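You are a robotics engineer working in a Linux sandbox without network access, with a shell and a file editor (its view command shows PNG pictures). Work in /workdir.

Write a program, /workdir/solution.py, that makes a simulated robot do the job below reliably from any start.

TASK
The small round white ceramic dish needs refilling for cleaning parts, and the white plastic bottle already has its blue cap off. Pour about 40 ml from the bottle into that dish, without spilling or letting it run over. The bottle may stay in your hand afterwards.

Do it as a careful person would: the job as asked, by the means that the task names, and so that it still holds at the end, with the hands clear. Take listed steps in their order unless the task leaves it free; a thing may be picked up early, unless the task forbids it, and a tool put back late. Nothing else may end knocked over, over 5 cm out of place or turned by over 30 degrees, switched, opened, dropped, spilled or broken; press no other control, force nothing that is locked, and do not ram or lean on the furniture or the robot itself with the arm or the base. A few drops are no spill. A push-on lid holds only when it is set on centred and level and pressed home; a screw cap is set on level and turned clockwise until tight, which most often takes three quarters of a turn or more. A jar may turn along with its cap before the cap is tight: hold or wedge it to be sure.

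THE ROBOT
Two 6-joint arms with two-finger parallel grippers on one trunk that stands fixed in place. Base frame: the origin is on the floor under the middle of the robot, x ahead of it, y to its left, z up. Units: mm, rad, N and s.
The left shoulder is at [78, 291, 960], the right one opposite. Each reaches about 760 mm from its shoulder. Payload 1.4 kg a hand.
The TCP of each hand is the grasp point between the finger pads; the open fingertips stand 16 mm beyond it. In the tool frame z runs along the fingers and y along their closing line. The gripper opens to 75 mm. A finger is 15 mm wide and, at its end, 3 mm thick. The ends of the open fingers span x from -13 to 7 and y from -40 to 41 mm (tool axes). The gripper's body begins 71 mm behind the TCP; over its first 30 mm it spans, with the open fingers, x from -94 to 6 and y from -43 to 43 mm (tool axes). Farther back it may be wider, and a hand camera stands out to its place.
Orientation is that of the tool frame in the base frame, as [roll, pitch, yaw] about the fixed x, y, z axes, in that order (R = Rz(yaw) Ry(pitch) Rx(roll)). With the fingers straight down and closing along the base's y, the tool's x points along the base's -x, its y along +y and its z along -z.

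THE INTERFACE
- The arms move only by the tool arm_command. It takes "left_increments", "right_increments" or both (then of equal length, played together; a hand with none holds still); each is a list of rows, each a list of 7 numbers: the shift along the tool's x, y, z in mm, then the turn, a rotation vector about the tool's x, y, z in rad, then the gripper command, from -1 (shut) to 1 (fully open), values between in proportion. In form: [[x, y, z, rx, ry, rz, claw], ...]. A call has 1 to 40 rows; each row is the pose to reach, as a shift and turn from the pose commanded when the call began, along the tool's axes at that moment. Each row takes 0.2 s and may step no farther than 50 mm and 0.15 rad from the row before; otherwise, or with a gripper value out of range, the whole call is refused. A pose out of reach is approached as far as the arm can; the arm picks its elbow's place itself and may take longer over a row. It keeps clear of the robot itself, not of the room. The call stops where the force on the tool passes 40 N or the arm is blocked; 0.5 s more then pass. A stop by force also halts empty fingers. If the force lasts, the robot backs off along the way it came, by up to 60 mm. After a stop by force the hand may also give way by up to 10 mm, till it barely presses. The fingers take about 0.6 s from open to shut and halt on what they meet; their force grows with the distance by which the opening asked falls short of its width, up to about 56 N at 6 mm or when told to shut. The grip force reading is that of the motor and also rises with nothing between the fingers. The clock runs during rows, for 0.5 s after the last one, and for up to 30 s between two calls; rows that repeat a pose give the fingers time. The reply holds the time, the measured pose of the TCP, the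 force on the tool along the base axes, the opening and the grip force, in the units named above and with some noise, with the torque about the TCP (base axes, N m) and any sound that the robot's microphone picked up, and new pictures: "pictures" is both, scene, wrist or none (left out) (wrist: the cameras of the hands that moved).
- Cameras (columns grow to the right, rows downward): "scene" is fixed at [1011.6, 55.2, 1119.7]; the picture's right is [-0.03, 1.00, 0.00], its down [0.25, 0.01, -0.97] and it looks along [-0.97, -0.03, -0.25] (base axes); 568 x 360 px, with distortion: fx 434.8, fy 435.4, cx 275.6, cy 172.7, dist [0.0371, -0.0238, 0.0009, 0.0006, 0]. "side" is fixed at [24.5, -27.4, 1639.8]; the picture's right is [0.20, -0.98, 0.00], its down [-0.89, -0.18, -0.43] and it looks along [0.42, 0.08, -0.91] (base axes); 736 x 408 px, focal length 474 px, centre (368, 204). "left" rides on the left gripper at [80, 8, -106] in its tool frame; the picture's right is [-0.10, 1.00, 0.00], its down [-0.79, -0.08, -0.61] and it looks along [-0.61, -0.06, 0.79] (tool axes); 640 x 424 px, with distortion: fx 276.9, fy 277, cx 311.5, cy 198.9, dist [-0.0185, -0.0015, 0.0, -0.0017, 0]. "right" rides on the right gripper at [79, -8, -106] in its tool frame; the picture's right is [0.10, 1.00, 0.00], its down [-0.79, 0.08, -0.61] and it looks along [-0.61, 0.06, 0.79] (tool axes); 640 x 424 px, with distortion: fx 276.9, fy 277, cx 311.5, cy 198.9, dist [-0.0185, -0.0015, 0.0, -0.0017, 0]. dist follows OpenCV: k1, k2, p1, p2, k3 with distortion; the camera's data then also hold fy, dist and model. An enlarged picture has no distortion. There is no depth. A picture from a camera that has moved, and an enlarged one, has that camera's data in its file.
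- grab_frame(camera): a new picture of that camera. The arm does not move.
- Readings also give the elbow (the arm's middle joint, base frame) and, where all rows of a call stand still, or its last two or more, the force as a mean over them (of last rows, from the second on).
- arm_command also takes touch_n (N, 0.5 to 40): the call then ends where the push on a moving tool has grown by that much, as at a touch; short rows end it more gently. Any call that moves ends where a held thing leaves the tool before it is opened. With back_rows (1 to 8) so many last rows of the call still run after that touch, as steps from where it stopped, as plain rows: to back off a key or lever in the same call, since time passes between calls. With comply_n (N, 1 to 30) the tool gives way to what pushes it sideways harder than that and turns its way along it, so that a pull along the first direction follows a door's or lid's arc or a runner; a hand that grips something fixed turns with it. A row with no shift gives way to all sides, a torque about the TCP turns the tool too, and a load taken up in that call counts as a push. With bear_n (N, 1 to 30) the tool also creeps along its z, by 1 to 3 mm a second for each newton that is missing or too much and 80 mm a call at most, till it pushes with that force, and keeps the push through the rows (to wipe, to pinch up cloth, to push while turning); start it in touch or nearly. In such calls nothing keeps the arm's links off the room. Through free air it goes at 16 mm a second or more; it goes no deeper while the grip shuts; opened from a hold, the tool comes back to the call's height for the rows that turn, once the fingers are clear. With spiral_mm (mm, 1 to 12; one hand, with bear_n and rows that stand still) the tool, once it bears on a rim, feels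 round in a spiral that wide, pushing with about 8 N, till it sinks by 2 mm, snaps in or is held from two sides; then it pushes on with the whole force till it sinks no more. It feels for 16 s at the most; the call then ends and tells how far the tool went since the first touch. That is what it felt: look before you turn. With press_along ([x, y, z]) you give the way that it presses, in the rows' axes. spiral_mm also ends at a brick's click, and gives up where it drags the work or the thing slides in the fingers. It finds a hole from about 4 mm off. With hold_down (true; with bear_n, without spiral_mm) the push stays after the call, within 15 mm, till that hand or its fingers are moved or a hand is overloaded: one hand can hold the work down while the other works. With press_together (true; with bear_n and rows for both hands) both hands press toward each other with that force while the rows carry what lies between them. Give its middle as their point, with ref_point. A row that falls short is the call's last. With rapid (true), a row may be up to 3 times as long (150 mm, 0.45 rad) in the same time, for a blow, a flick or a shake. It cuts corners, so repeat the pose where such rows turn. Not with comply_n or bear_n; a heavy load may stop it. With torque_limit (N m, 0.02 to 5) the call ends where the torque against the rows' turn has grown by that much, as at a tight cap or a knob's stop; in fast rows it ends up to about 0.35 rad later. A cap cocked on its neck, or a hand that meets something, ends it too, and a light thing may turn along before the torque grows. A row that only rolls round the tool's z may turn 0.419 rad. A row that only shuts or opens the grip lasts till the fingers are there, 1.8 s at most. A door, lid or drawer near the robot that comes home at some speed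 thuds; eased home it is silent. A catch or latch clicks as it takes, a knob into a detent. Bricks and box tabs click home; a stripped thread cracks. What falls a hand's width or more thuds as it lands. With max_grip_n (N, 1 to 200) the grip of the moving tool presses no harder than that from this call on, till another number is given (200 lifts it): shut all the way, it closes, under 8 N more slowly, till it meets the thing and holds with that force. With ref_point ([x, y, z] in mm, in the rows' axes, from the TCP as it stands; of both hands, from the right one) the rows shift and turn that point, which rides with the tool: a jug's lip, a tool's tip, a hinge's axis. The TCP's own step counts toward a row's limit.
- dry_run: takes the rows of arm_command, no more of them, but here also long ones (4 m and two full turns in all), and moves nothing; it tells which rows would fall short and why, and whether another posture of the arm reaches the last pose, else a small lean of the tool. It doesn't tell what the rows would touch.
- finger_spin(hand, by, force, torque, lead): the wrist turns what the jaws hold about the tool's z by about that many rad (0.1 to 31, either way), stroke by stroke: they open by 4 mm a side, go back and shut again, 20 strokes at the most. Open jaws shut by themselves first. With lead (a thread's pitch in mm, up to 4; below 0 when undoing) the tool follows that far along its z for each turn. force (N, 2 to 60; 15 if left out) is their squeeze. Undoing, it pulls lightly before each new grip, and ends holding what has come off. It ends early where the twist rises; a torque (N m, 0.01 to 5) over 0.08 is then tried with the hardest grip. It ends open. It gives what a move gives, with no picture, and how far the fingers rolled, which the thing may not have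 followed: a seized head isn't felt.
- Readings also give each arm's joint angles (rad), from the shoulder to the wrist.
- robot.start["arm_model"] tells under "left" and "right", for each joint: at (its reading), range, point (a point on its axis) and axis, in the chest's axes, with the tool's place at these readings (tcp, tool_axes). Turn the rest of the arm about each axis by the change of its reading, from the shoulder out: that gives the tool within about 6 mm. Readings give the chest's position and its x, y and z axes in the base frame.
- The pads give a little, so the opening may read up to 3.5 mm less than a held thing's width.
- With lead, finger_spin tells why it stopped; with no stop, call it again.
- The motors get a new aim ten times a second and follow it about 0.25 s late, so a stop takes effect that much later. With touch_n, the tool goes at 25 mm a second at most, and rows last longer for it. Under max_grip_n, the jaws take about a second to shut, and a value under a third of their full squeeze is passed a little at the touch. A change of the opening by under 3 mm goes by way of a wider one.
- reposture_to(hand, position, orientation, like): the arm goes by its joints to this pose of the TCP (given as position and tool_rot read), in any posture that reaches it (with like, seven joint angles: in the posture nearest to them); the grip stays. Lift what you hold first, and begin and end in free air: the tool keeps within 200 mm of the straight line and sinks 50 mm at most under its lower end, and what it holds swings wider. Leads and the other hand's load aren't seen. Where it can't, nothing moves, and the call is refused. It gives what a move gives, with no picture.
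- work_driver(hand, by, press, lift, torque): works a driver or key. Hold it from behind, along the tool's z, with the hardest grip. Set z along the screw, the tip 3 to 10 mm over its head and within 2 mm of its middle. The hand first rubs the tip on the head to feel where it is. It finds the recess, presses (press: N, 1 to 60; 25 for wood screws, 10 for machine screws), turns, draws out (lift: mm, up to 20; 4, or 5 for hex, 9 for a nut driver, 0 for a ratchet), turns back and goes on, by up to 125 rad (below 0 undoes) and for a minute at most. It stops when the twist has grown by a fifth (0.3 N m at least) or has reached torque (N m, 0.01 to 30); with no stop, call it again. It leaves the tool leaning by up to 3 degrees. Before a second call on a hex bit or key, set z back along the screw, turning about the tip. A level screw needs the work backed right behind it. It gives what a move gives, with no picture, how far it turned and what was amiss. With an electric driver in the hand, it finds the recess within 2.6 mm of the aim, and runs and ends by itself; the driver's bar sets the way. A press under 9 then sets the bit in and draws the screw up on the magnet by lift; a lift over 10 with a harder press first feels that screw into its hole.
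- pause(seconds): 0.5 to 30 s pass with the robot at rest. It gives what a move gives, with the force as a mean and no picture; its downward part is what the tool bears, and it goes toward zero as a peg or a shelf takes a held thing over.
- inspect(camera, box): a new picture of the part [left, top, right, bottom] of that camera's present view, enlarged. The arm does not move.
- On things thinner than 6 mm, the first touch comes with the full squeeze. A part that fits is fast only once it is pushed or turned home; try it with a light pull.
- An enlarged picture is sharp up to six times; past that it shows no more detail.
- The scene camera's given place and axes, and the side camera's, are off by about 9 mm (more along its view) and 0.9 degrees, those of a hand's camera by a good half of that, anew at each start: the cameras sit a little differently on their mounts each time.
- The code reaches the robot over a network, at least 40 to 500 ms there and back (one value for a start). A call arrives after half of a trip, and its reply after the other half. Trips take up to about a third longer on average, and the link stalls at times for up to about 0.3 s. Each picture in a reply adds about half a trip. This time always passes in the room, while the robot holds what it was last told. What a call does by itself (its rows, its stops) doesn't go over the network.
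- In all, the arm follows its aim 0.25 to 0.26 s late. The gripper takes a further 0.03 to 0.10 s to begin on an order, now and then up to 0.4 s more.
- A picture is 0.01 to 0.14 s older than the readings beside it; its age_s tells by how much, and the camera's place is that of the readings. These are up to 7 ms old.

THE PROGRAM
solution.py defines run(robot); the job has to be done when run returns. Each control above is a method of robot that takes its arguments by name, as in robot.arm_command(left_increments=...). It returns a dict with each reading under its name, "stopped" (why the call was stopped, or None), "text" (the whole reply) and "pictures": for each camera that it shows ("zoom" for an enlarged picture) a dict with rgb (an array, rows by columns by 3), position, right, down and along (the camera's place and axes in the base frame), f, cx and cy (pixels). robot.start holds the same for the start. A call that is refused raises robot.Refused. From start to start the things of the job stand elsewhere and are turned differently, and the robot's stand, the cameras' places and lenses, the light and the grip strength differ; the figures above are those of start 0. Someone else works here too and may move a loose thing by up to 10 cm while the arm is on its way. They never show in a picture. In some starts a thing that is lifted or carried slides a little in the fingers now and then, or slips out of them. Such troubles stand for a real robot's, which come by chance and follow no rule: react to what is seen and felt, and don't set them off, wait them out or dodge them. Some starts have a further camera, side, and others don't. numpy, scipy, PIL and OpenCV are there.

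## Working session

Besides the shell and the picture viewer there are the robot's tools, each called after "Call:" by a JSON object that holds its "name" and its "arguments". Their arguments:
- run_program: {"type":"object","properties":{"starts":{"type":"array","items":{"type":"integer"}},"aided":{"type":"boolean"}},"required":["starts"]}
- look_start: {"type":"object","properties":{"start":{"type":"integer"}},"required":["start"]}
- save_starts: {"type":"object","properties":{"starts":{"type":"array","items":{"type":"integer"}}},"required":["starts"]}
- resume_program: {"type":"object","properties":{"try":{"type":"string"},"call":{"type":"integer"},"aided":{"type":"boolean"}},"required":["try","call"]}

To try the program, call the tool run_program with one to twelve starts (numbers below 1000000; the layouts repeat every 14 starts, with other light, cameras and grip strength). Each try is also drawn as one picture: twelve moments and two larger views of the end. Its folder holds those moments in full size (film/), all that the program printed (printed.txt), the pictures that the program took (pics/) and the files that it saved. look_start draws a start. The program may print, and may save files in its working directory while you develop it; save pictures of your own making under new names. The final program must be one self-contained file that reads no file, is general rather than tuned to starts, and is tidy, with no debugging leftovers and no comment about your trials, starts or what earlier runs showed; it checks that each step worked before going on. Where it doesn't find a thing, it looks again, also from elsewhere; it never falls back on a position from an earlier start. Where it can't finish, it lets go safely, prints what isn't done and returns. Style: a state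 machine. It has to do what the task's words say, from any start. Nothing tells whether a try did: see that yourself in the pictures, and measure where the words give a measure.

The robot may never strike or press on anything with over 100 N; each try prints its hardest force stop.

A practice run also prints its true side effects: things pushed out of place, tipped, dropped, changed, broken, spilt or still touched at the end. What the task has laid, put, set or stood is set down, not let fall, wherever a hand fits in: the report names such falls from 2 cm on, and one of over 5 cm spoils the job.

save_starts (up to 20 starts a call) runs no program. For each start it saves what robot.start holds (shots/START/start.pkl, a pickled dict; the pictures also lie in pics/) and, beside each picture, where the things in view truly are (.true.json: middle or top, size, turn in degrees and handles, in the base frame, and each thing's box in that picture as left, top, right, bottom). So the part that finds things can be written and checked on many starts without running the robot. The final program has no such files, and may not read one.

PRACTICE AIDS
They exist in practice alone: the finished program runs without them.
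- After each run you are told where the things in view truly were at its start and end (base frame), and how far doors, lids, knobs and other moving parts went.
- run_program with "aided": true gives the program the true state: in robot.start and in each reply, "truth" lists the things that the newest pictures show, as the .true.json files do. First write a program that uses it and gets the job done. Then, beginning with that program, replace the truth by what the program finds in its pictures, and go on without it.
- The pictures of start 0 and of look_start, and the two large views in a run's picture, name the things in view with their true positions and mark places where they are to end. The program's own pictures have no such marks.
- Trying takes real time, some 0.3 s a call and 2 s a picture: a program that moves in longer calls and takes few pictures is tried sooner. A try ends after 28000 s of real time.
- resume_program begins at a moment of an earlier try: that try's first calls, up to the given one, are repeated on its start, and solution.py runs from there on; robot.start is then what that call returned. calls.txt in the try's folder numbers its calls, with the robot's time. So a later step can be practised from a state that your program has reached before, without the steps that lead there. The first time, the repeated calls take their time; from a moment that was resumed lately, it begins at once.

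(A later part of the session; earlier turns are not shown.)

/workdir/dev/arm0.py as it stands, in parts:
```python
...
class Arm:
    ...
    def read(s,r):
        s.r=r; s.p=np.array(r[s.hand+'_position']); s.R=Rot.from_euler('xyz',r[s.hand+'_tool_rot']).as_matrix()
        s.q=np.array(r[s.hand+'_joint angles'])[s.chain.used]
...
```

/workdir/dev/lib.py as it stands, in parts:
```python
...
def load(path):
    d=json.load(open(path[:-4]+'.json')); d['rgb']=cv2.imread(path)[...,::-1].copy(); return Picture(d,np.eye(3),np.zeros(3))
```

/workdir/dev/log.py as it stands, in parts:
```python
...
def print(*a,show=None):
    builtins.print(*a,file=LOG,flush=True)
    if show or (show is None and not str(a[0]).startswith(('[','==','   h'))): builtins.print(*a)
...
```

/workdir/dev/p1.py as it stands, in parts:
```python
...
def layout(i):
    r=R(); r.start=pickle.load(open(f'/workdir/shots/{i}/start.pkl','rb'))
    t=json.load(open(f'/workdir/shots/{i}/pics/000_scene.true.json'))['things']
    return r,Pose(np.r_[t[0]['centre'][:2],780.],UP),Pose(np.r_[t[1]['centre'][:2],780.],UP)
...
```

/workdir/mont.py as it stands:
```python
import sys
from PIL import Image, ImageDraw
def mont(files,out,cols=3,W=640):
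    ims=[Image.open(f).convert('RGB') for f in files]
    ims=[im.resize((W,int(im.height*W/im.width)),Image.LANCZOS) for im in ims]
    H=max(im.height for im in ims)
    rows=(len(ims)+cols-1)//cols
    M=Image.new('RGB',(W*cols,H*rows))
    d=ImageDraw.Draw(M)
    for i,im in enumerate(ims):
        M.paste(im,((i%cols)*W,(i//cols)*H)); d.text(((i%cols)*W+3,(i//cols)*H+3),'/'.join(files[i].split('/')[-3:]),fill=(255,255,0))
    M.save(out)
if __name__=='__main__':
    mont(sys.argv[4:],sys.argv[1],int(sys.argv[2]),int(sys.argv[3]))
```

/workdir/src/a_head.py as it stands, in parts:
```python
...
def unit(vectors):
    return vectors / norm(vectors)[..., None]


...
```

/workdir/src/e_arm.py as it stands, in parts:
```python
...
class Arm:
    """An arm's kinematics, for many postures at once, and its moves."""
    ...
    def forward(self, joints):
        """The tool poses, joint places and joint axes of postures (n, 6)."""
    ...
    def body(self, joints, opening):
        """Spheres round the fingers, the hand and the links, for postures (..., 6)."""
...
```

```bash
cd /workdir; cat dev/log.py dev/dump.py dev/lib.py dev/p1.py; ls runs | tail -20
```

```text
# ======== DEV ========
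import time,json,pickle,builtins
LOG=open('log.txt','w')
def print(*a,show=None):
    builtins.print(*a,file=LOG,flush=True)
    if show or (show is None and not str(a[0]).startswith(('[','==','   h'))): builtins.print(*a)
np.set_printoptions(suppress=True,precision=1,linewidth=220)
class Spy:
    def __init__(s,robot): s.r=robot; s.start=robot.start; s.truth={}; s.n=0; s.time=0; s.eat(robot.start)
    def eat(s,r):
        for t in r.get('truth') or []: s.truth[t['name']]=t
        s.time=r.get('time',s.time); s.last=r
    def __getattr__(s,k):
        if k=='Refused': return s.r.Refused
        def call(**kw):
            r=getattr(s.r,k)(**kw); s.n+=1; s.eat(r)
            for key in r:
                if 'reach' in key: print('   SHORT',key,r[key],r.get('left_joint angles'),r.get('right_joint angles'))
            return r
        return call
def tr(name):
    t=SPY.truth.get(name)
    return '' if not t else f"{[int(v) for v in t['centre']]} {t.get('tilt')}"
def overlay(pic,shape,pose,name):
    im=pic.rgb.astype(np.uint8)[...,::-1].copy()
    for u in pic.project(shape.outline(pose,pic.eye,3)[0]): cv2.circle(im,tuple(int(x) for x in np.round(u*16)),16,(0,0,255),-1,cv2.LINE_AA,4)
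    cv2.imwrite(name,im)
_fit=fit
def fit(pic,shape,pose):
    fit.pic=pic; return _fit(pic,shape,pose)
_measure=Camera.measure
def measure(s,shape,guess,*a,**k):
    t=time.process_time(); fit.pic=None
    res=_measure(s,shape,guess,*a,**k); pose,q,_=res
    print(f'[{SPY.n} {SPY.time:.0f}s] {s.name} {shape.name} q={q:.2f} mid',shape.middle(pose),'d',shape.middle(pose)-shape.middle(guess),'tilt %.1f dax %.1f'%(tilt_of(pose)/DEGREE,np.arccos(min(1,pose.axis@guess.axis))/DEGREE),'|',tr({'dish':'cleaning dish','bottle':'alcohol bottle'}[shape.name]))
    if fit.pic is not None: overlay(fit.pic,shape,pose,f'o{SPY.n:03d}.jpg')
    return res
Camera.measure=measure
def logged(name):
    f=getattr(Job,name)
    def g(s,*a,**k):
        print(f'== {name} [{SPY.n} {SPY.time:.0f}s]'); r=f(s,*a,**k)
        if name=='choose':
            p=s.plan; print('  plan',p.pourer.name,'%.2f'%p.score,'grasp',p.grasp and np.degrees(p.grasp[:2]),'pour',np.degrees(p.pour[:2]),round(p.pour.lift,1),p.lookout)
        if name=='gauge': print('   GAUGE %.1f ml'%s.poured,np.round(volume_in.last,3).tolist(),'next %.1f'%(s.pour_tilt/DEGREE))
        if name=='check_hold': print('   hold',s.hold.position,np.degrees(rotation_vector(s.hold.rotation@pointing(0,0).T)),s.plan.pourer.opening)
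        return r
    g.__name__=name; setattr(Job,name,g)
_cal=Camera.calibrate
def cal(s,*a):
    _cal(s,*a); print('[ mount',s.name,s.mount)
Camera.calibrate=cal
for n in ['look','choose','watch','reach','grasp','check_hold','carry','align','pour','gauge','finish','recover','set_down','withdraw']:
    if hasattr(Job,n): logged(n)
def run(robot):
    global SPY
    SPY=Spy(robot); job=Job(SPY); job.run()
    if 'after' in globals(): after(job)
def after(job):
    a=job.plan.pourer; best=None
    if not job.hold: return
    w=job.plan.watcher; w.swing(w.joints*.5+.5*np.array([-.2,0,1.7,1.2,1.57,0]))
    for dx,dy,dh in product((-130,-90,0,90),(-110,0,110),(-.5,-.25,0,.25,.5)):
        if np.hypot(dx,dy)<85: continue
        D=Pose(job.dish.foot+[dx,dy,0],UP); P=Pour(np.array([job.plan.pour.heading+dh]),np.array([job.plan.pour.twist]),0)
        q,s=a.trace([pouring(D,P,job.hold,t*DEGREE,l) for t,l in ((0,40),(60,40),(90,60),(128,75))])
        g=gap_between(a.body(q[:,0],44),job.plan.watcher.body(job.plan.watcher.joints,0)).min()
        v=min(s[0],.3)+min(g,50)/100-abs(dh)*.05
        if D.foot[0]>300 and (best is None or v>best[0]): best=v,D,Pour(P.heading[0],P.twist[0],0)
    print('[DUMP',best)
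    job.dish=best[1]; job.plan=job.plan._replace(pour=best[2])
    a.reach(job.pose_at(0,40),120,8); job.tilt,job.lift=0,40
    job.tip(60*DEGREE,40); job.tip(90*DEGREE,60); job.tip(128*DEGREE,75); SPY.pause(seconds=12)
import pickle,json,time,sys,glob
exec(''.join(open(f).read() for f in sorted(glob.glob('/workdir/src/[a-f]_*.py'))))
np.set_printoptions(suppress=True,precision=2,linewidth=220)
def load(path):
    d=json.load(open(path[:-4]+'.json')); d['rgb']=cv2.imread(path)[...,::-1].copy(); return Picture(d,np.eye(3),np.zeros(3))
import pickle,json,time,sys,glob
exec(''.join(open(f).read() for f in sorted(glob.glob('/workdir/src/[a-f]_*.py'))))
np.set_printoptions(suppress=True,precision=2,linewidth=220)
class R: pass
def layout(i):
    r=R(); r.start=pickle.load(open(f'/workdir/shots/{i}/start.pkl','rb'))
    t=json.load(open(f'/workdir/shots/{i}/pics/000_scene.true.json'))['things']
    return r,Pose(np.r_[t[0]['centre'][:2],780.],UP),Pose(np.r_[t[1]['centre'][:2],780.],UP)
def show(p,D):
    a,o=p.pourer,p.watcher
    tool=o.forward(p.lookout[None])[0]; eye=tool.position[0]+tool.rotation[0]@EYE-D.foot
    return '%s tot %.2f az %d pitch %d | head %d (%d) tw %d lift %d | az %d el %d d %d'%(a.name[0],p.score,p.grasp.azimuth/DEGREE,p.grasp.pitch/DEGREE,p.pour.heading/DEGREE,(p.pour.heading-bearing(D.foot-a.pivots[0]))/DEGREE,p.pour.twist/DEGREE,p.pour.lift,(bearing(eye)-p.pour.heading)/DEGREE,np.arcsin(unit(eye-UP*35)[2])/DEGREE,norm(eye))+str(p.lookout)
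if __name__=='__main__':
  for i in range(14):
    r,B,D=layout(i); arms=[Arm(r,'left'),Arm(r,'right')]
    for a,o in (arms,arms[::-1]):
        t=time.time(); P=list(plans(a,o,B,D,None))
        print(i,show(max(P,key=lambda p:p.score),D) if P else None,'%.1f'%(time.time()-t))
009_start13
009_start2
009_start3
009_start5
009_start6
009_start8
010_start1
010_start13
010_start2
010_start5
010_start6
010_start7
011_start4
012_start4
013_start0
013_start4
013_start6
014_start0
014_start4
014_start6
```

```bash
cd /workdir; cat runs/014_start4/log.txt | cut -c1-220; ls runs/014_start4 | head -80; cat runs/014_start0/log.txt | cut -c1-220
```

```text
[ mount left [ 3.3  0.8 10.5]
[ mount right [-0.7 -1.5 -2. ]
== look [2 0s]
[4 0s] scene dish q=0.91 mid [440.5 -49.7 808.2] d [13.  15.3 14.2] tilt 1.7 dax 1.7 | [461, -67, 794] 0
[6 0s] scene bottle q=0.94 mid [457.3  73.1 856.6] d [17.3 13.1 15.3] tilt 1.3 dax 1.3 | [475, 56, 841] 0
== choose [6 0s]
  plan left -0.60 grasp [-29.7  30. ] pour [ 17.4 -40. ] 6.4 [ 0.1  0.5  1.2  1.1  1.  -1.5]
== watch [6 0s]
[9 24s] right dish q=0.90 mid [453.  -60.9 799.5] d [ 12.9 -11.3   5.5] tilt 3.7 dax 3.7 | [461, -67, 794] 0
== reach [9 24s]
[12 28s] left bottle q=0.82 mid [480.4  50.8 851.2] d [ 24.3 -23.    9.9] tilt 2.0 dax 2.0 | [475, 56, 841] 0
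[16 33s] left bottle q=0.74 mid [477.1  51.3 851.7] d [-3.3  0.5  0.5] tilt 2.4 dax 0.8 | [475, 56, 841] 0
[19 36s] left bottle q=0.55 mid [475.4  50.6 852.1] d [-1.6 -0.8  0.4] tilt 2.7 dax 2.9 | [475, 56, 841] 0
== grasp [21 39s]
[22 39s] left bottle q=0.69 mid [475.7  49.5 850.1] d [ 0.3 -1.  -2. ] tilt 2.4 dax 2.7 | [475, 56, 841] 0
== check_hold [25 46s]
[26 46s] left bottle q=0.64 mid [474.4  51.3 900.2] d [-0.1  0.5 -0.6] tilt 2.3 dax 0.1 | [473, 56, 891] 1
   hold [ 3.1 -0.4 70.2] [ 0.1 33.   0. ] 42.2
== carry [26 46s]
[28 46s] right dish q=0.91 mid [463.9 -69.6 794.2] d [-0.2  0.1  0.2] tilt 0.0 dax 0.0 | [461, -67, 794] 0
== check_hold [31 55s]
[32 55s] left bottle q=0.64 mid [413.8 -89.9 887.6] d [-0.7 -0.1  1. ] tilt 56.3 dax 0.4 | [414, -84, 884] 59
   hold [ 4.2  0.3 70.2] [ 0.1 33.3  0. ] 42.2
[34 55s] right dish q=0.90 mid [463.8 -69.5 794.2] d [-0.1  0.1  0. ] tilt 0.0 dax 0.0 | [461, -67, 794] 0
[35 55s] right bottle q=0.64 mid [416.6 -85.3 884.6] d [7.8 1.4 2. ] tilt 59.4 dax 3.5 | [414, -84, 884] 59
[38 58s] right dish q=0.90 mid [463.8 -69.5 794.2] d [ 0.  0. -0.] tilt 0.0 dax 0.0 | [461, -67, 794] 0
[39 58s] right bottle q=0.60 mid [413.3 -84.9 861.4] d [-0.   0.4  0.3] tilt 64.5 dax 0.6 | [410, -83, 861] 64
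== pour [39 58s]
== check_hold [40 61s]
[41 61s] left bottle q=0.67 mid [410.3 -90.9 847.5] d [-0.  -0.1  0.3] tilt 68.3 dax 0.1 | [411, -85, 846] 71
   hold [ 4.4  0.6 70.1] [ 0.1 33.4  0. ] 42.2
[43 61s] right dish q=0.91 mid [463.8 -69.4 794.1] d [ 0.   0.1 -0.1] tilt 0.1 dax 0.1 | [461, -67, 794] 0
[44 61s] right bottle q=0.60 mid [414.1 -86.  845.4] d [ 2.5 -0.  -0.2] tilt 72.0 dax 0.4 | [411, -85, 846] 71
== gauge [46 72s]
[49 76s] right dish q=0.93 mid [463.6 -69.2 794. ] d [-0.2  0.2 -0.2] tilt 0.0 dax 0.0 | [461, -67, 794] 0
   GAUGE 18.0 ml [0.073, 10.9] next 91.5
== pour [49 76s]
== check_hold [50 78s]
[51 78s] left bottle q=0.65 mid [408.  -90.3 846.5] d [-0.  -0.  -0.2] tilt 68.4 dax 0.1 | [409, -84, 845] 71
   hold [ 4.3  0.5 70.2] [ 0.1 33.5  0. ] 41.9
[53 78s] right dish q=0.91 mid [463.7 -69.1 793.8] d [ 0.   0.  -0.1] tilt 0.1 dax 0.1 | [461, -67, 794] 0
[54 78s] right bottle q=0.59 mid [411.6 -85.4 844.5] d [ 0.2  0.2 -0.4] tilt 72.0 dax 0.5 | [409, -84, 845] 71
   SHORT left hand out of reach, approached as far as the arm can row 17 (row 17: the arm can't take that pose from this posture; short by 4.0 mm and 0.035 rad) [0.569, 1.407, 0.0, 0.316, 1.33, 0.784, 0.623] [0.148, 0.52
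pour: the left arm stopped: out of reach
== recover [55 84s]
== look [56 90s]
[59 91s] scene dish q=0.92 mid [440.5 -49.8 808.2] d [13.  15.2 14.2] tilt 1.7 dax 1.7 | [461, -67, 794] 0
== choose [59 91s]
  plan left -0.86 grasp None pour [ 17.4 -50. ] 10.5 [ 0.1  0.3  1.6  0.6  0.8 -1.7]
== watch [59 91s]
[62 97s] right dish q=0.52 mid [438.1 -32.1 758.3] d [ -1.9  17.7 -35.7] tilt 6.1 dax 6.1 | [461, -67, 794] 0
watch: the dish is not where it was
== recover [62 97s]
== set_down [62 97s]
== look [62 97s]
[65 99s] scene dish q=0.92 mid [440.5 -49.8 808.2] d [13.  15.2 14.2] tilt 1.7 dax 1.7 | [461, -67, 794] 0
== choose [65 99s]
  plan left -1.28 grasp None pour [-132.6   50. ] 10.3 [ 0.   0.2  2.   0.2  0.8 -1.2]
== watch [65 99s]
[68 106s] right dish q=0.91 mid [452.9 -63.1 797. ] d [ 12.8 -13.4   3. ] tilt 3.2 dax 3.2 | [461, -67, 794] 0
== carry [68 106s]
[70 106s] right dish q=0.91 mid [460.6 -68.9 794. ] d [ 0.  -0.1  0. ] tilt 0.0 dax 0.0 | [461, -67, 794] 0
== check_hold [73 116s]
[74 116s] left bottle q=0.70 mid [502.2 -27.6 882. ] d [0.6 0.5 0.2] tilt 56.9 dax 0.5 | [503, -18, 871] 55
   hold [ 4.6 -0.  70.8] [ 0.2 34.   0. ] 41.9
[76 116s] right dish q=0.94 mid [460.5 -68.8 794. ] d [-0.1  0.1 -0. ] tilt 0.0 dax 0.0 | [461, -67, 794] 0
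[77 116s] right bottle q=0.77 mid [501.4 -18.8 870.9] d [  1.6   7.7 -10.6] tilt 54.9 dax 3.5 | [503, -18, 871] 55
[80 119s] right dish q=0.91 mid [460.5 -68.9 794. ] d [ 0.1 -0.   0. ] tilt 0.0 dax 0.0 | [461, -67, 794] 0
[81 119s] right bottle q=0.77 mid [499.2 -30.  860.6] d [ 2.9 -0.1 -0.3] tilt 64.0 dax 0.4 | [501, -30, 861] 64
== pour [81 119s]
== check_hold [82 122s]
[83 122s] left bottle q=0.76 mid [497.6 -38.3 858.4] d [ 0.4  0.3 -0.3] tilt 73.0 dax 0.8 | [501, -30, 847] 72
   hold [ 4.6 -0.  71.3] [ 0.3 34.7  0.1] 41.9
[85 122s] right dish q=0.91 mid [460.5 -68.8 794.1] d [ 0. -0.  0.] tilt 0.0 dax 0.0 | [461, -67, 794] 0
[86 122s] right bottle q=0.71 mid [499.6 -30.5 846.5] d [ 1.7 -2.2  1.6] tilt 72.0 dax 0.7 | [501, -30, 846] 72
== gauge [88 134s]
[91 138s] right dish q=0.88 mid [460.6 -68.7 793.9] d [ 0.1  0.1 -0.1] tilt 0.0 dax 0.0 | [461, -67, 794] 0
   GAUGE 46.6 ml [0.085, 20.0] next 91.5
== finish [91 138s]
Done: the dish holds about 47 ml.
[DUMP (np.float64(0.5897646762145436), Pose(foot=array([ 330.6, -178.7,  779.9]), axis=array([0., 0., 1.])), Pour(heading=np.float64(-2.31455594872879), twist=np.float64(0.8726646259971648), lift=0))
calls.txt
film
film.png
log.txt
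o004.jpg
o006.jpg
o009.jpg
o012.jpg
o016.jpg
o019.jpg
o022.jpg
o026.jpg
o028.jpg
o032.jpg
o034.jpg
o035.jpg
o038.jpg
o039.jpg
o041.jpg
o043.jpg
o044.jpg
o049.jpg
o051.jpg
o053.jpg
o054.jpg
o059.jpg
o062.jpg
o065.jpg
o068.jpg
o070.jpg
o074.jpg
o076.jpg
o077.jpg
o080.jpg
o081.jpg
o083.jpg
o085.jpg
o086.jpg
o091.jpg
pics
printed.txt
solution.py
[ mount left [ 3.5  0.1 -6.7]
[ mount right [1.5 3.8 0. ]
== look [2 0s]
[4 0s] scene dish q=0.89 mid [494.8  49.1 777.8] d [-22.7  -0.9 -16.2] tilt 1.4 dax 1.4 | [492, 45, 794] 0
[6 0s] scene bottle q=0.92 mid [328.1  33.6 822.8] d [-36.9  -1.4 -18.5] tilt 2.1 dax 2.1 | [325, 30, 841] 0
== choose [6 0s]
  plan left -1.03 grasp [-14.5  30. ] pour [ 30. -40.] 6.4 [ 0.3  0.7  1.1  0.8  0.8 -1.6]
== watch [6 0s]
[9 23s] right dish q=0.86 mid [494.1  41.1 789.3] d [-1.  -8.2 -4.7] tilt 0.8 dax 0.8 | [492, 45, 794] 0
== reach [9 23s]
[12 28s] left bottle q=0.85 mid [319.2  -0.3 867.6] d [-11.  -34.8  26.3] tilt 5.7 dax 5.7 | [325, 30, 841] 0
[17 35s] left bottle q=0.60 mid [308.1  10.2 865.5] d [-11.2  10.5  -2.1] tilt 6.0 dax 1.6 | [325, 30, 841] 0
   SHORT left hand out of reach, approached as far as the arm can row 1 (row 1: the arm would meet the robot's body; short by 10.0 mm and 0.0 rad) [1.295, -0.096, 0.0, 2.576, -0.194, 2.428, 0.674] [0.321, 0.714, 0.0, 1.0
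reach: the left arm stopped: out of reach
== recover [18 37s]
== withdraw [18 37s]
== look [21 44s]
[23 44s] scene dish q=0.88 mid [494.8  49.1 777.8] d [-22.7  -0.9 -16.2] tilt 1.4 dax 1.4 | [492, 45, 794] 0
[25 44s] scene bottle q=0.92 mid [328.2  33.6 822.8] d [-34.3  -1.4 -18.5] tilt 2.1 dax 2.1 | [325, 30, 841] 0
== choose [25 44s]
  plan left -1.29 grasp [-74.5  30. ] pour [-120.   50.] 8.5 [ 0.3  0.8  1.   0.8  0.9 -1.2]
== watch [25 44s]
[28 71s] right dish q=0.92 mid [491.5  43.5 789.9] d [-3.6 -5.8 -4.1] tilt 0.6 dax 0.6 | [492, 45, 794] 0
== reach [28 71s]
[31 78s] left bottle q=0.93 mid [335.1  17.2 859.3] d [  4.8 -17.2  18. ] tilt 6.2 dax 6.2 | [325, 30, 841] 0
[35 83s] left bottle q=0.82 mid [322.3  17.4 865.8] d [-12.9   0.2   6.4] tilt 6.8 dax 1.8 | [325, 30, 841] 0
[39 87s] left bottle q=0.81 mid [319.4  16.  866.5] d [-2.9 -1.4  0.8] tilt 6.9 dax 0.9 | [325, 30, 841] 0
== grasp [41 92s]
[42 92s] left bottle q=0.79 mid [316.3  15.2 864.9] d [-3.1 -0.8 -1.7] tilt 6.9 dax 0.4 | [325, 30, 841] 0
== check_hold [45 99s]
[46 99s] left bottle q=0.69 mid [321.3  17.4 913.5] d [4.6 1.5 0.3] tilt 6.7 dax 0.9 | [329, 31, 889] 1
   hold [ 3.9 -0.9 69. ] [ 1.  30.8  0.3] 41.7
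== carry [46 99s]
[48 99s] right dish q=0.92 mid [490.3  44.  794. ] d [ 0.3 -0.4  0. ] tilt 0.0 dax 0.0 | [492, 45, 794] 0
== check_hold [51 110s]
[52 110s] left bottle q=0.56 mid [521.8  92.3 882.6] d [ 1.8 -0.6 -2.6] tilt 59.2 dax 2.9 | [525, 108, 863] 57
   hold [ 0.7 -0.5 70.8] [ 0.6 27.9  0.2] 41.7
[54 110s] right dish q=0.90 mid [490.4  43.9 794.1] d [ 0.1 -0.1  0. ] tilt 0.0 dax 0.0 | [492, 45, 794] 0
[55 110s] right bottle q=0.75 mid [519.9 110.3 863.2] d [ -0.7  17.5 -15.6] tilt 57.0 dax 5.1 | [525, 108, 863] 57
[58 116s] right dish q=0.93 mid [490.4  43.9 794.1] d [0. 0. 0.] tilt 0.0 dax 0.0 | [492, 45, 794] 0
[59 116s] right bottle q=0.75 mid [520.3  89.3 858. ] d [ 3.4 -0.4 -3. ] tilt 63.9 dax 0.6 | [524, 89, 858] 64
== pour [59 116s]
== check_hold [60 120s]
[61 120s] left bottle q=0.77 mid [514.9  77.2 866.4] d [-1.1  1.   2.3] tilt 72.0 dax 3.3 | [524, 92, 843] 72
   hold [ 3.8 -1.4 70.2] [ 1.1 31.1  0.3] 41.7
[63 120s] right dish q=0.92 mid [490.4  43.8 794.1] d [ 0.  -0.1 -0. ] tilt 0.1 dax 0.1 | [492, 45, 794] 0
[64 120s] right bottle q=0.69 mid [520.5  91.4 844.1] d [ 3.8 -0.9 -3.4] tilt 72.2 dax 3.4 | [524, 92, 843] 72
== gauge [66 132s]
[69 136s] right dish q=0.90 mid [490.5  43.7 794. ] d [ 0.1 -0.1 -0. ] tilt 0.1 dax 0.1 | [492, 45, 794] 0
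   GAUGE 27.1 ml [0.104, 13.8] next 90.1
== pour [69 136s]
== check_hold [70 139s]
[71 139s] left bottle q=0.75 mid [513.8  75.4 868.7] d [ 0.3 -0.  -0.1] tilt 71.7 dax 0.2 | [523, 91, 846] 72
   hold [ 3.6 -1.5 70.4] [ 1.2 31.   0.3] 42.0
[73 139s] right dish q=0.91 mid [490.6  43.6 794. ] d [ 0.1 -0.1 -0. ] tilt 0.1 dax 0.1 | [492, 45, 794] 0
[74 139s] right bottle q=0.68 mid [519.   90.7 845.6] d [ 0.9 -0.4  0.6] tilt 72.1 dax 0.7 | [523, 91, 845] 72
== gauge [76 152s]
[79 156s] right dish q=0.89 mid [490.6  43.5 794.1] d [ 0.  -0.1  0.1] tilt 0.1 dax 0.1 | [492, 45, 794] 0
   GAUGE 39.4 ml [0.101, 17.7] next 90.1
== finish [79 156s]
Done: the dish holds about 39 ml.
[DUMP (np.float64(0.6412246044115655), Pose(foot=array([400.6, -66.5, 780.1]), axis=array([0., 0., 1.])), Pour(heading=np.float64(-2.0936530381187293), twist=np.float64(0.8726646259971648), lift=0))
```

View /workdir/start0/pics/000_scene.png

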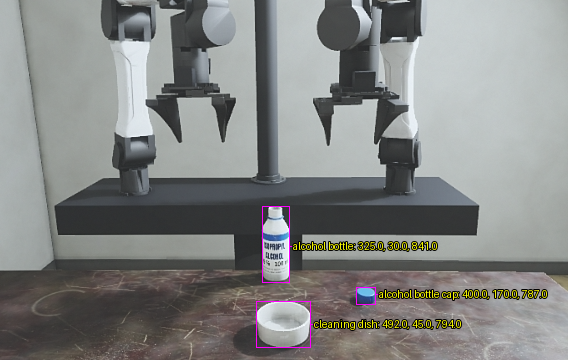

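```bash
cd /workdir; ls runs/014_start4/pics | sed -n 25,50p; python3 mont.py /tmp/m.png 2 640 runs/014_start4/pics/061_right.png runs/014_start4/o062.jpg runs/014_start4/pics/008_right.png runs/014_start4/o009.jpg
```

```text
012_left.json
012_left.png
013_zoom.json
013_zoom.png
017_left.json
017_left.png
018_zoom.json
018_zoom.png
022_left.json
022_left.png
025_left.json
025_left.png
030_left.json
030_left.png
031_right.json
031_right.png
032_zoom.json
032_zoom.png
038_left.json
038_left.png
039_right.json
039_right.png
040_zoom.json
040_zoom.png
041_zoom.json
041_zoom.pngTraceback (most recent call last):
  File "/workdir/mont.py", line 14, in <module>
    mont(sys.argv[4:],sys.argv[1],int(sys.argv[2]),int(sys.argv[3]))
    ~~~~^^^^^^^^^^^^^^^^^^^^^^^^^^^^^^^^^^^^^^^^^^^^^^^^^^^^^^^^^^^^
  File "/workdir/mont.py", line 4, in mont
    ims=[Image.open(f).convert('RGB') for f in files]
         ~~~~~~~~~~^^^
    fp = builtins.open(filename, "rb")
FileNotFoundError: [Errno 2] No such file or directory: 'runs/014_start4/pics/008_right.png'
```

View /tmp/m.png

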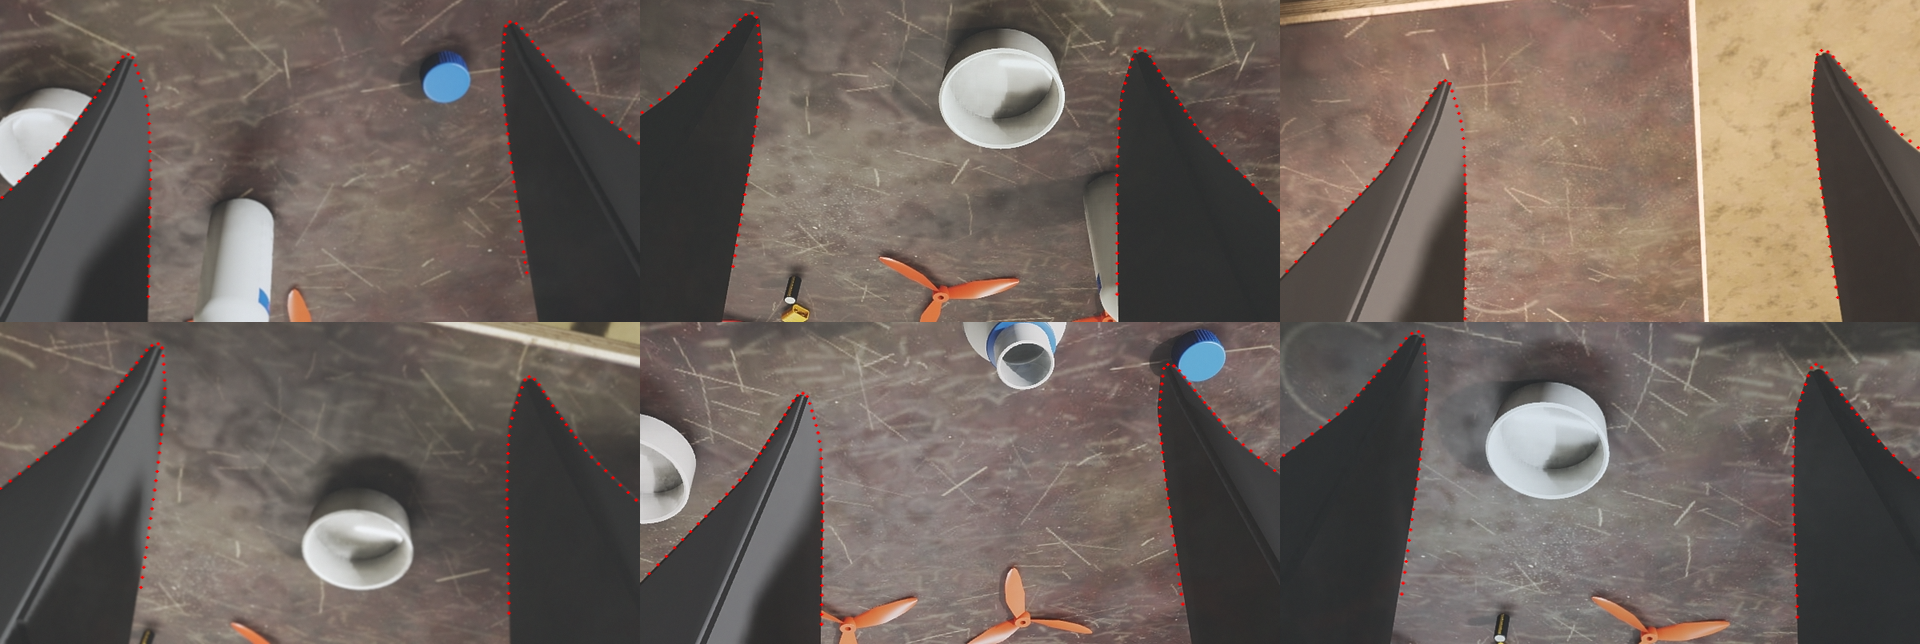

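```bash
cd /workdir; grep -n "grab_frame\|inspect" runs/014_start4/calls.txt | sed -n 28,40p; ls runs/014_start4/pics | tr '\n' ' ' | cut -c 700-1900; python3 mont.py /tmp/m2.png 2 640 runs/014_start4/o062.jpg runs/014_start4/o068.jpg
```

```text
44:44 62.8 s inspect
48:48 75.8 s grab_frame
49:49 76.0 s inspect
51:51 78.0 s grab_frame
52:52 78.5 s grab_frame
53:53 78.8 s inspect
54:54 79.3 s inspect
58:58 91.3 s grab_frame
59:59 92.1 s inspect
61:61 97.3 s grab_frame
62:62 98.0 s inspect
64:64 99.5 s grab_frame
65:65 100.3 s inspect
t.json 043_right.png 044_zoom.json 044_zoom.png 045_zoom.json 045_zoom.png 048_left.json 048_left.png 049_right.json 049_right.png 050_zoom.json 050_zoom.png 051_zoom.json 051_zoom.png 057_right.json 057_right.png 058_zoom.json 058_zoom.png 060_left.json 060_left.png 061_right.json 061_right.png 062_zoom.json 062_zoom.png 063_zoom.json 063_zoom.png 069_scene.json 069_scene.png 070_zoom.json 070_zoom.png 073_right.json 073_right.png 074_zoom.json 074_zoom.png 076_scene.json 076_scene.png 077_zoom.json 077_zoom.png 080_right.json 080_right.png 081_zoom.json 081_zoom.png 082_right.json 082_right.png 083_zoom.json 083_zoom.png 088_left.json 088_left.png 089_right.json 089_right.png 090_zoom.json 090_zoom.png 091_zoom.json 091_zoom.png 094_right.json 094_right.png 095_zoom.json 095_zoom.png 096_zoom.json 096_zoom.png 098_left.json 098_left.png 099_right.json 099_right.png 100_zoom.json 100_zoom.png 101_zoom.json 101_zoom.png 106_right.json 106_right.png 107_zoom.json 107_zoom.png 
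```

View /tmp/m2.png

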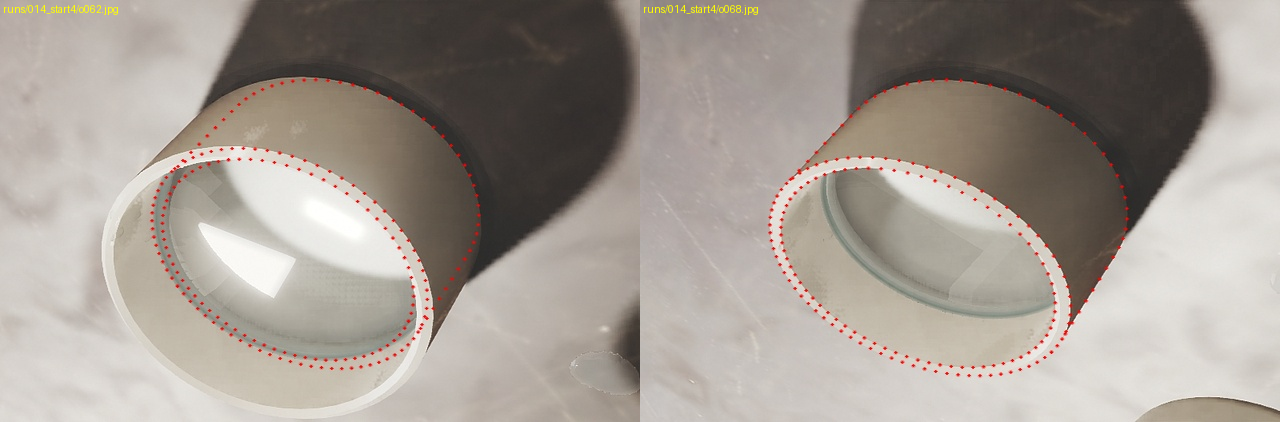

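```bash
cd /workdir; python3 mont.py /tmp/m2.png 2 800 runs/014_start4/pics/057_right.png runs/014_start4/pics/073_right.png runs/014_start4/pics/069_scene.png runs/014_start4/pics/080_right.png; cat runs/014_start4/printed.txt
```

```text
  plan left -0.60 grasp [-29.7  30. ] pour [ 17.4 -40. ] 6.4 [ 0.1  0.5  1.2  1.1  1.  -1.5]
   GAUGE 18.0 ml [0.073, 10.9] next 91.5
   SHORT left hand out of reach, approached as far as the arm can row 17 (row 17: the arm can't take that pose from this posture; short by 4.0 mm and 0.035 rad) [0.569, 1.407, 0.0, 0.316, 1.33, 0.784, 0.623] [0.148, 0.529, 0.0, 1.232, 1.138, 0.972, -1.485]
pour: the left arm stopped: out of reach
  plan left -0.86 grasp None pour [ 17.4 -50. ] 10.5 [ 0.1  0.3  1.6  0.6  0.8 -1.7]
watch: the dish is not where it was
  plan left -1.28 grasp None pour [-132.6   50. ] 10.3 [ 0.   0.2  2.   0.2  0.8 -1.2]
   GAUGE 46.6 ml [0.085, 20.0] next 91.5
Done: the dish holds about 47 ml.
```

View /tmp/m2.png

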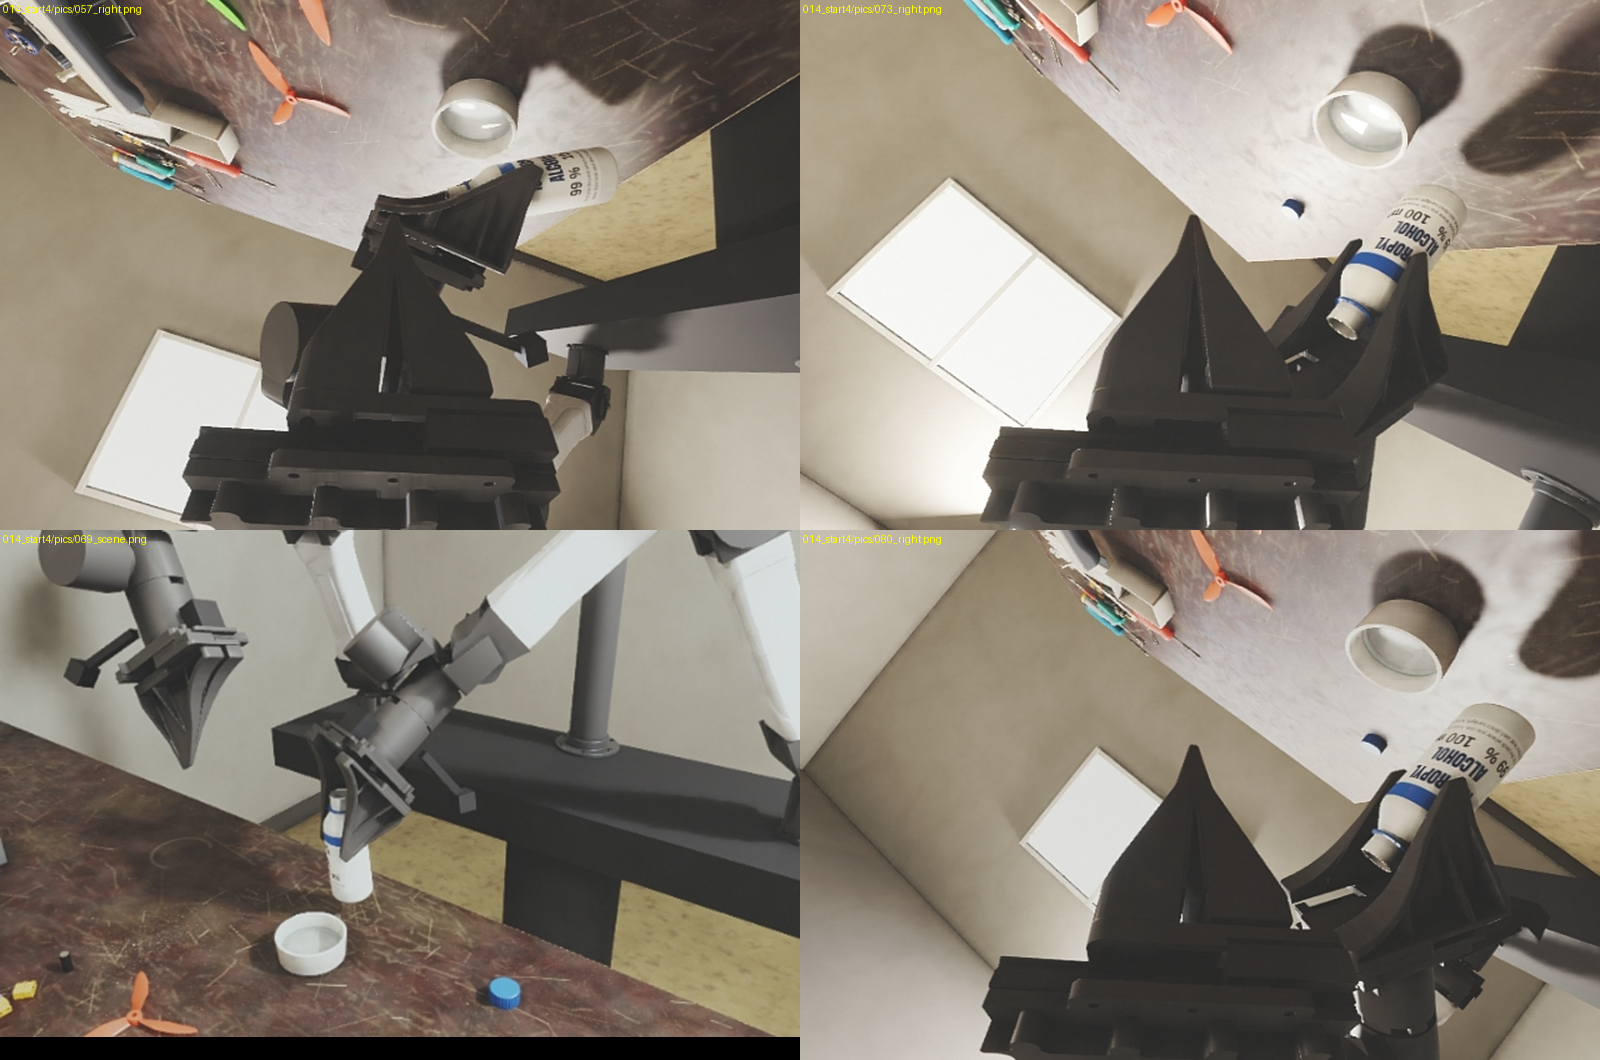

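```bash
cd /workdir; cat > dev/k1.py <<'E'
exec(open('/workdir/dev/p1.py').read().split("if __name__")[0])
r,B,D=layout(0); a=Arm(r,'left')
print(a.pivots); print(a.limits.T); print(a.zero)
q=np.array([[1.295,-0.096,2.576,-0.194,2.428,0.674]])
t,pl,_=a.forward(q); print(t.position,pl); b=a.body(q,75); print(np.c_[b.centres[0],b.radii])
p=load('/workdir/shots/0/pics/000_scene.png')
def ray(u,v): 
    M=p.matrix[:,:3]; return unit(np.linalg.solve(M,[u,v,1.]))
for z in (880,890,900):
  print('z',z,[p.eye+ray(u,v)*(z-p.eye[2])/ray(u,v)[2] for u,v in ((56,207),(478,205),(107,178),(437,178),(134,193),(399,193),(268,182))])
for i in range(14):
    r,B,D=layout(i); print(i,B.foot,D.foot,Arm(r,'left').zero,Arm(r,'right').zero,r.start['chest position'])
E
python3 dev/k1.py; python3 mont.py /tmp/m2.png 2 800 shots/0/pics/000_side.png shots/4/pics/000_scene.png shots/2/pics/000_scene.png shots/3/pics/000_scene.png
```

```text
[[  60.08  300.02  919.1 ]
 [  77.68  290.63  960.  ]
 [ 120.49  267.85 1219.5 ]
 [ 339.84  151.04 1262.4 ]
 [ 376.55  131.55 1189.5 ]
 [ 342.44  149.44 1153.1 ]]
[[-2.58 -1.54  0.03 -1.54  0.03 -2.06]
 [ 3.02  2.06  3.05  1.54  3.11  2.06]]
[0.49 0.18 1.46 1.47 1.56 0.49]
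[[251.94  17.89 906.89]] [[[  60.08  300.02  919.1 ]
  [  65.5   280.82  960.  ]
  [  58.64  305.06 1222.79]
  [ 112.54  114.71 1066.39]
  [ 134.89   36.03 1047.65]
  [ 158.27   51.46 1002.67]]]
[[ 270.27   51.28  899.46    7.  ]
 [ 267.14   54.47  914.46    7.  ]
 [ 259.79   61.16  932.77    9.  ]
 [ 246.84   65.06  913.63    9.  ]
 [ 252.11   70.43  955.79   11.  ]
 [ 248.31   78.58  978.     11.  ]
 [ 225.66   80.6   931.24   16.  ]
 [ 245.56   90.77 1002.1    11.  ]
 [ 250.86  -20.89  905.74    7.  ]
 [ 247.21  -19.63  920.91    7.  ]
 [ 238.3   -18.71  939.72    9.  ]
 [ 224.31  -18.66  920.93    9.  ]
 [ 228.03  -19.06  963.59   11.  ]
 [ 221.65  -20.53  986.63   11.  ]
 [ 198.99  -18.51  939.87   16.  ]
 [ 214.24  -25.66 1012.24   11.  ]
 [ 204.86   39.41 1008.48   42.  ]
 [ 182.2    41.43  961.72   42.  ]
 [ 150.42   53.88 1006.56   45.  ]
 [ 126.76   53.11  924.59   18.  ]
 [ 118.8    51.32  879.44   26.  ]
 [  63.79  286.88 1025.7    48.  ]
 [  62.07  292.94 1091.39   48.  ]
 [  60.35  299.   1157.09   48.  ]
 [  58.64  305.06 1222.79   48.  ]
 [  72.11  257.47 1183.69   48.  ]
 [  85.59  209.89 1144.59   48.  ]
 [  99.06  162.3  1105.49   48.  ]
 [ 112.54  114.71 1066.39   48.  ]
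 [ 134.89   36.03 1047.65   48.  ]]Traceback (most recent call last):
  File "/workdir/dev/k1.py", line 6, in <module>
    p=load('/workdir/shots/0/pics/000_scene.png')
      ^^^^
NameError: name 'load' is not defined. Did you mean: 'float'?
```

View /tmp/m2.png

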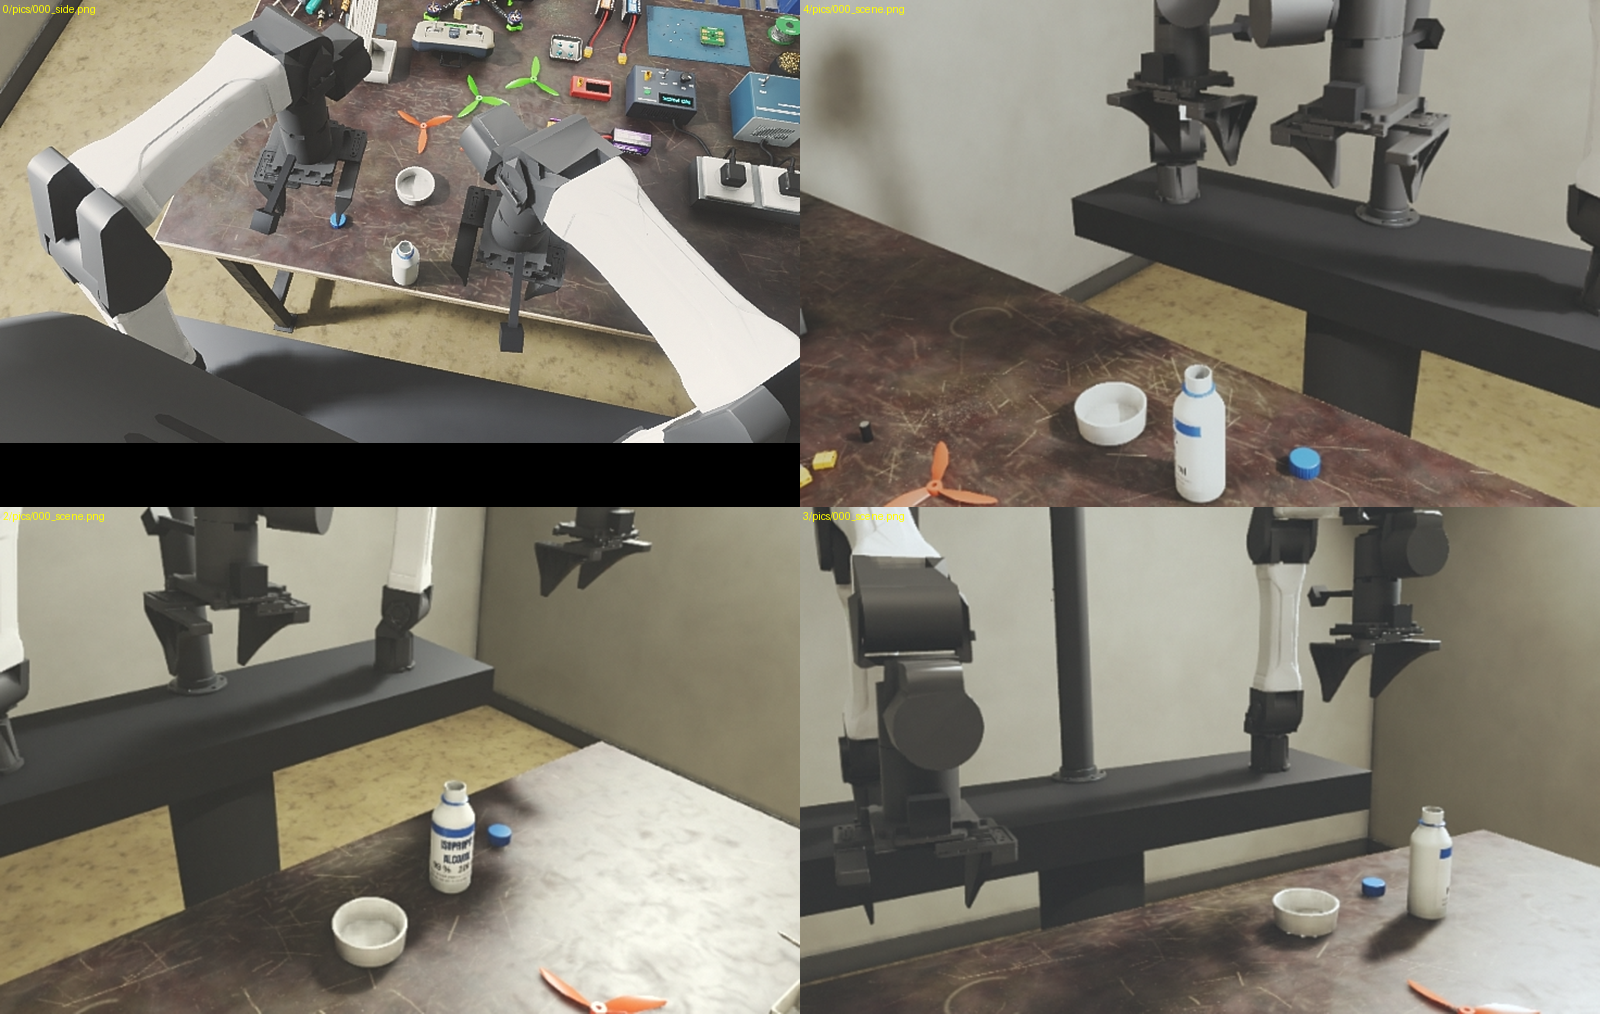

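```bash
cd /workdir; sed -i "s#^exec(open('/workdir/dev/p1.py').*#exec(open('/workdir/dev/lib.py').read()); &#" dev/k1.py; python3 dev/k1.py | tail -20
```

```text
 [  99.06  162.3  1105.49   48.  ]
 [ 112.54  114.71 1066.39   48.  ]
 [ 134.89   36.03 1047.65   48.  ]]
z 880 [array([ 321.82, -339.88,  880.  ]), array([288.69, 381.73, 880.  ]), array([ 131.51, -330.45,  880.  ]), array([109.69, 369.94, 880.  ]), array([ 237.3 , -235.48,  880.  ]), array([221.77, 262.81, 880.  ]), array([152.47,  12.78, 880.  ])]
z 890 [array([ 350.6, -323.4,  890. ]), array([318.85, 368.11, 890.  ]), array([ 168.23, -314.36,  890.  ]), array([147.32, 356.81, 890.  ]), array([ 269.6 , -223.35,  890.  ]), array([254.72, 254.15, 890.  ]), array([188.31,  14.55, 890.  ])]
z 900 [array([ 379.37, -306.92,  900.  ]), array([349.01, 354.49, 900.  ]), array([ 204.95, -298.27,  900.  ]), array([184.95, 343.68, 900.  ]), array([ 301.9 , -211.22,  900.  ]), array([287.67, 245.49, 900.  ]), array([224.15,  16.32, 900.  ])]
0 [325.  30. 780.] [492.  45. 780.] [0.49 0.18 1.46 1.47 1.56 0.49] [0.69 0.13 1.54 1.47 1.57 0.68] [0.2, -0.0, 960.0]
1 [500.  27. 780.] [408. -65. 780.] [0.69 0.14 1.52 1.48 1.56 0.69] [0.7  0.15 1.51 1.48 1.57 0.69] [-0.1, -0.1, 960.1]
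2 [477.  68. 780.] [504. -58. 780.] [-0.58  0.08  1.59  1.46  1.58 -0.58] [0.73 0.21 1.43 1.49 1.58 0.72] [0.2, -0.1, 960.1]
3 [473. 233. 780.] [431.  92. 780.] [0.12 0.03 1.64 1.47 1.57 0.12] [ 0.    0.47  1.63  1.05  1.58 -0.  ] [-0.2, 0.2, 959.9]
4 [475.  56. 780.] [461. -67. 780.] [0.7  0.16 1.5  1.48 1.56 0.7 ] [0.69 0.13 1.53 1.48 1.57 0.69] [0.0, -0.0, 960.0]
5 [318. 108. 780.] [ 429. -127.  780.] [0.72 0.21 1.44 1.49 1.56 0.72] [0.69 0.13 1.53 1.48 1.56 0.68] [-0.1, 0.0, 959.8]
6 [692. -28. 780.] [605.  30. 780.] [0.48 0.17 1.48 1.49 1.56 0.47] [0.71 0.19 1.46 1.5  1.58 0.71] [0.1, 0.2, 959.8]
7 [395.  59. 780.] [460. -60. 780.] [0.5  0.22 1.43 1.5  1.56 0.5 ] [0.7  0.15 1.51 1.48 1.58 0.69] [-0.0, 0.1, 960.0]
8 [363. -67. 780.] [ 372. -213.  780.] [ 0.    0.08  1.59  1.47  1.58 -0.  ] [-0.02  0.14  1.52  1.48  1.56 -0.03] [-0.0, 0.1, 960.0]
9 [437. -72. 780.] [ 420. -224.  780.] [ 0.    0.08  1.59  1.47  1.56 -0.01] [0.17 0.09 1.57 1.47 1.56 0.17] [0.0, 0.1, 960.1]
10 [512.  82. 780.] [ 483. -110.  780.] [0.68 0.12 1.54 1.47 1.56 0.68] [0.45 0.12 1.54 1.48 1.56 0.45] [-0.0, -0.0, 960.1]
11 [474.   8. 780.] [ 477. -130.  780.] [0.74 0.24 1.4  1.5  1.57 0.73] [0.22 0.16 1.5  1.48 1.56 0.22] [0.2, -0.0, 960.2]
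12 [444. -17. 780.] [ 457. -147.  780.] [0.73 0.23 1.4  1.5  1.57 0.73] [0.23 0.16 1.49 1.49 1.58 0.22] [-0.0, 0.0, 960.1]
13 [429.  76. 780.] [ 421. -194.  780.] [-0.46  0.1   1.57  1.46  1.58 -0.45] [0.4  0.03 1.63 1.46 1.57 0.4 ] [0.1, -0.1, 960.0]
```

```bash
cd /workdir; cat > dev/k2.py <<'E'
exec(open('/workdir/dev/lib.py').read())
def line(i,u,v,W=None):
    d=json.load(open(f'/workdir/shots/{i}/pics/000_scene.json')); p=load(f'/workdir/shots/{i}/pics/000_scene.png')
    s=p.size[0]/W if W else 1
    return p.eye,unit(np.linalg.solve(p.matrix[:,:3],[u*s,v*s,1.]))
def tri(L):
    A=sum(np.eye(3)-np.outer(d,d) for e,d in L); b=sum((np.eye(3)-np.outer(d,d))@e for e,d in L); return np.linalg.solve(A,b)
print(tri([line(0,478,205),line(2,494,160,800),line(3,571,264,800)]))
print(tri([line(0,478,232),line(2,494,196,800),line(3,571,300,800)]))
print(tri([line(0,56,207),line(4,273,199,800)]))
print(tri([line(0,268,180),line(4,588,214,800),line(2,198,176,800),line(3,279,267,800)]))
E
python3 dev/k2.py
```

```text
[146.93 441.05 843.93]
[149.45 444.93 781.72]
[  57.53 -496.43  811.97]
[-94.06   7.75 844.97]
```

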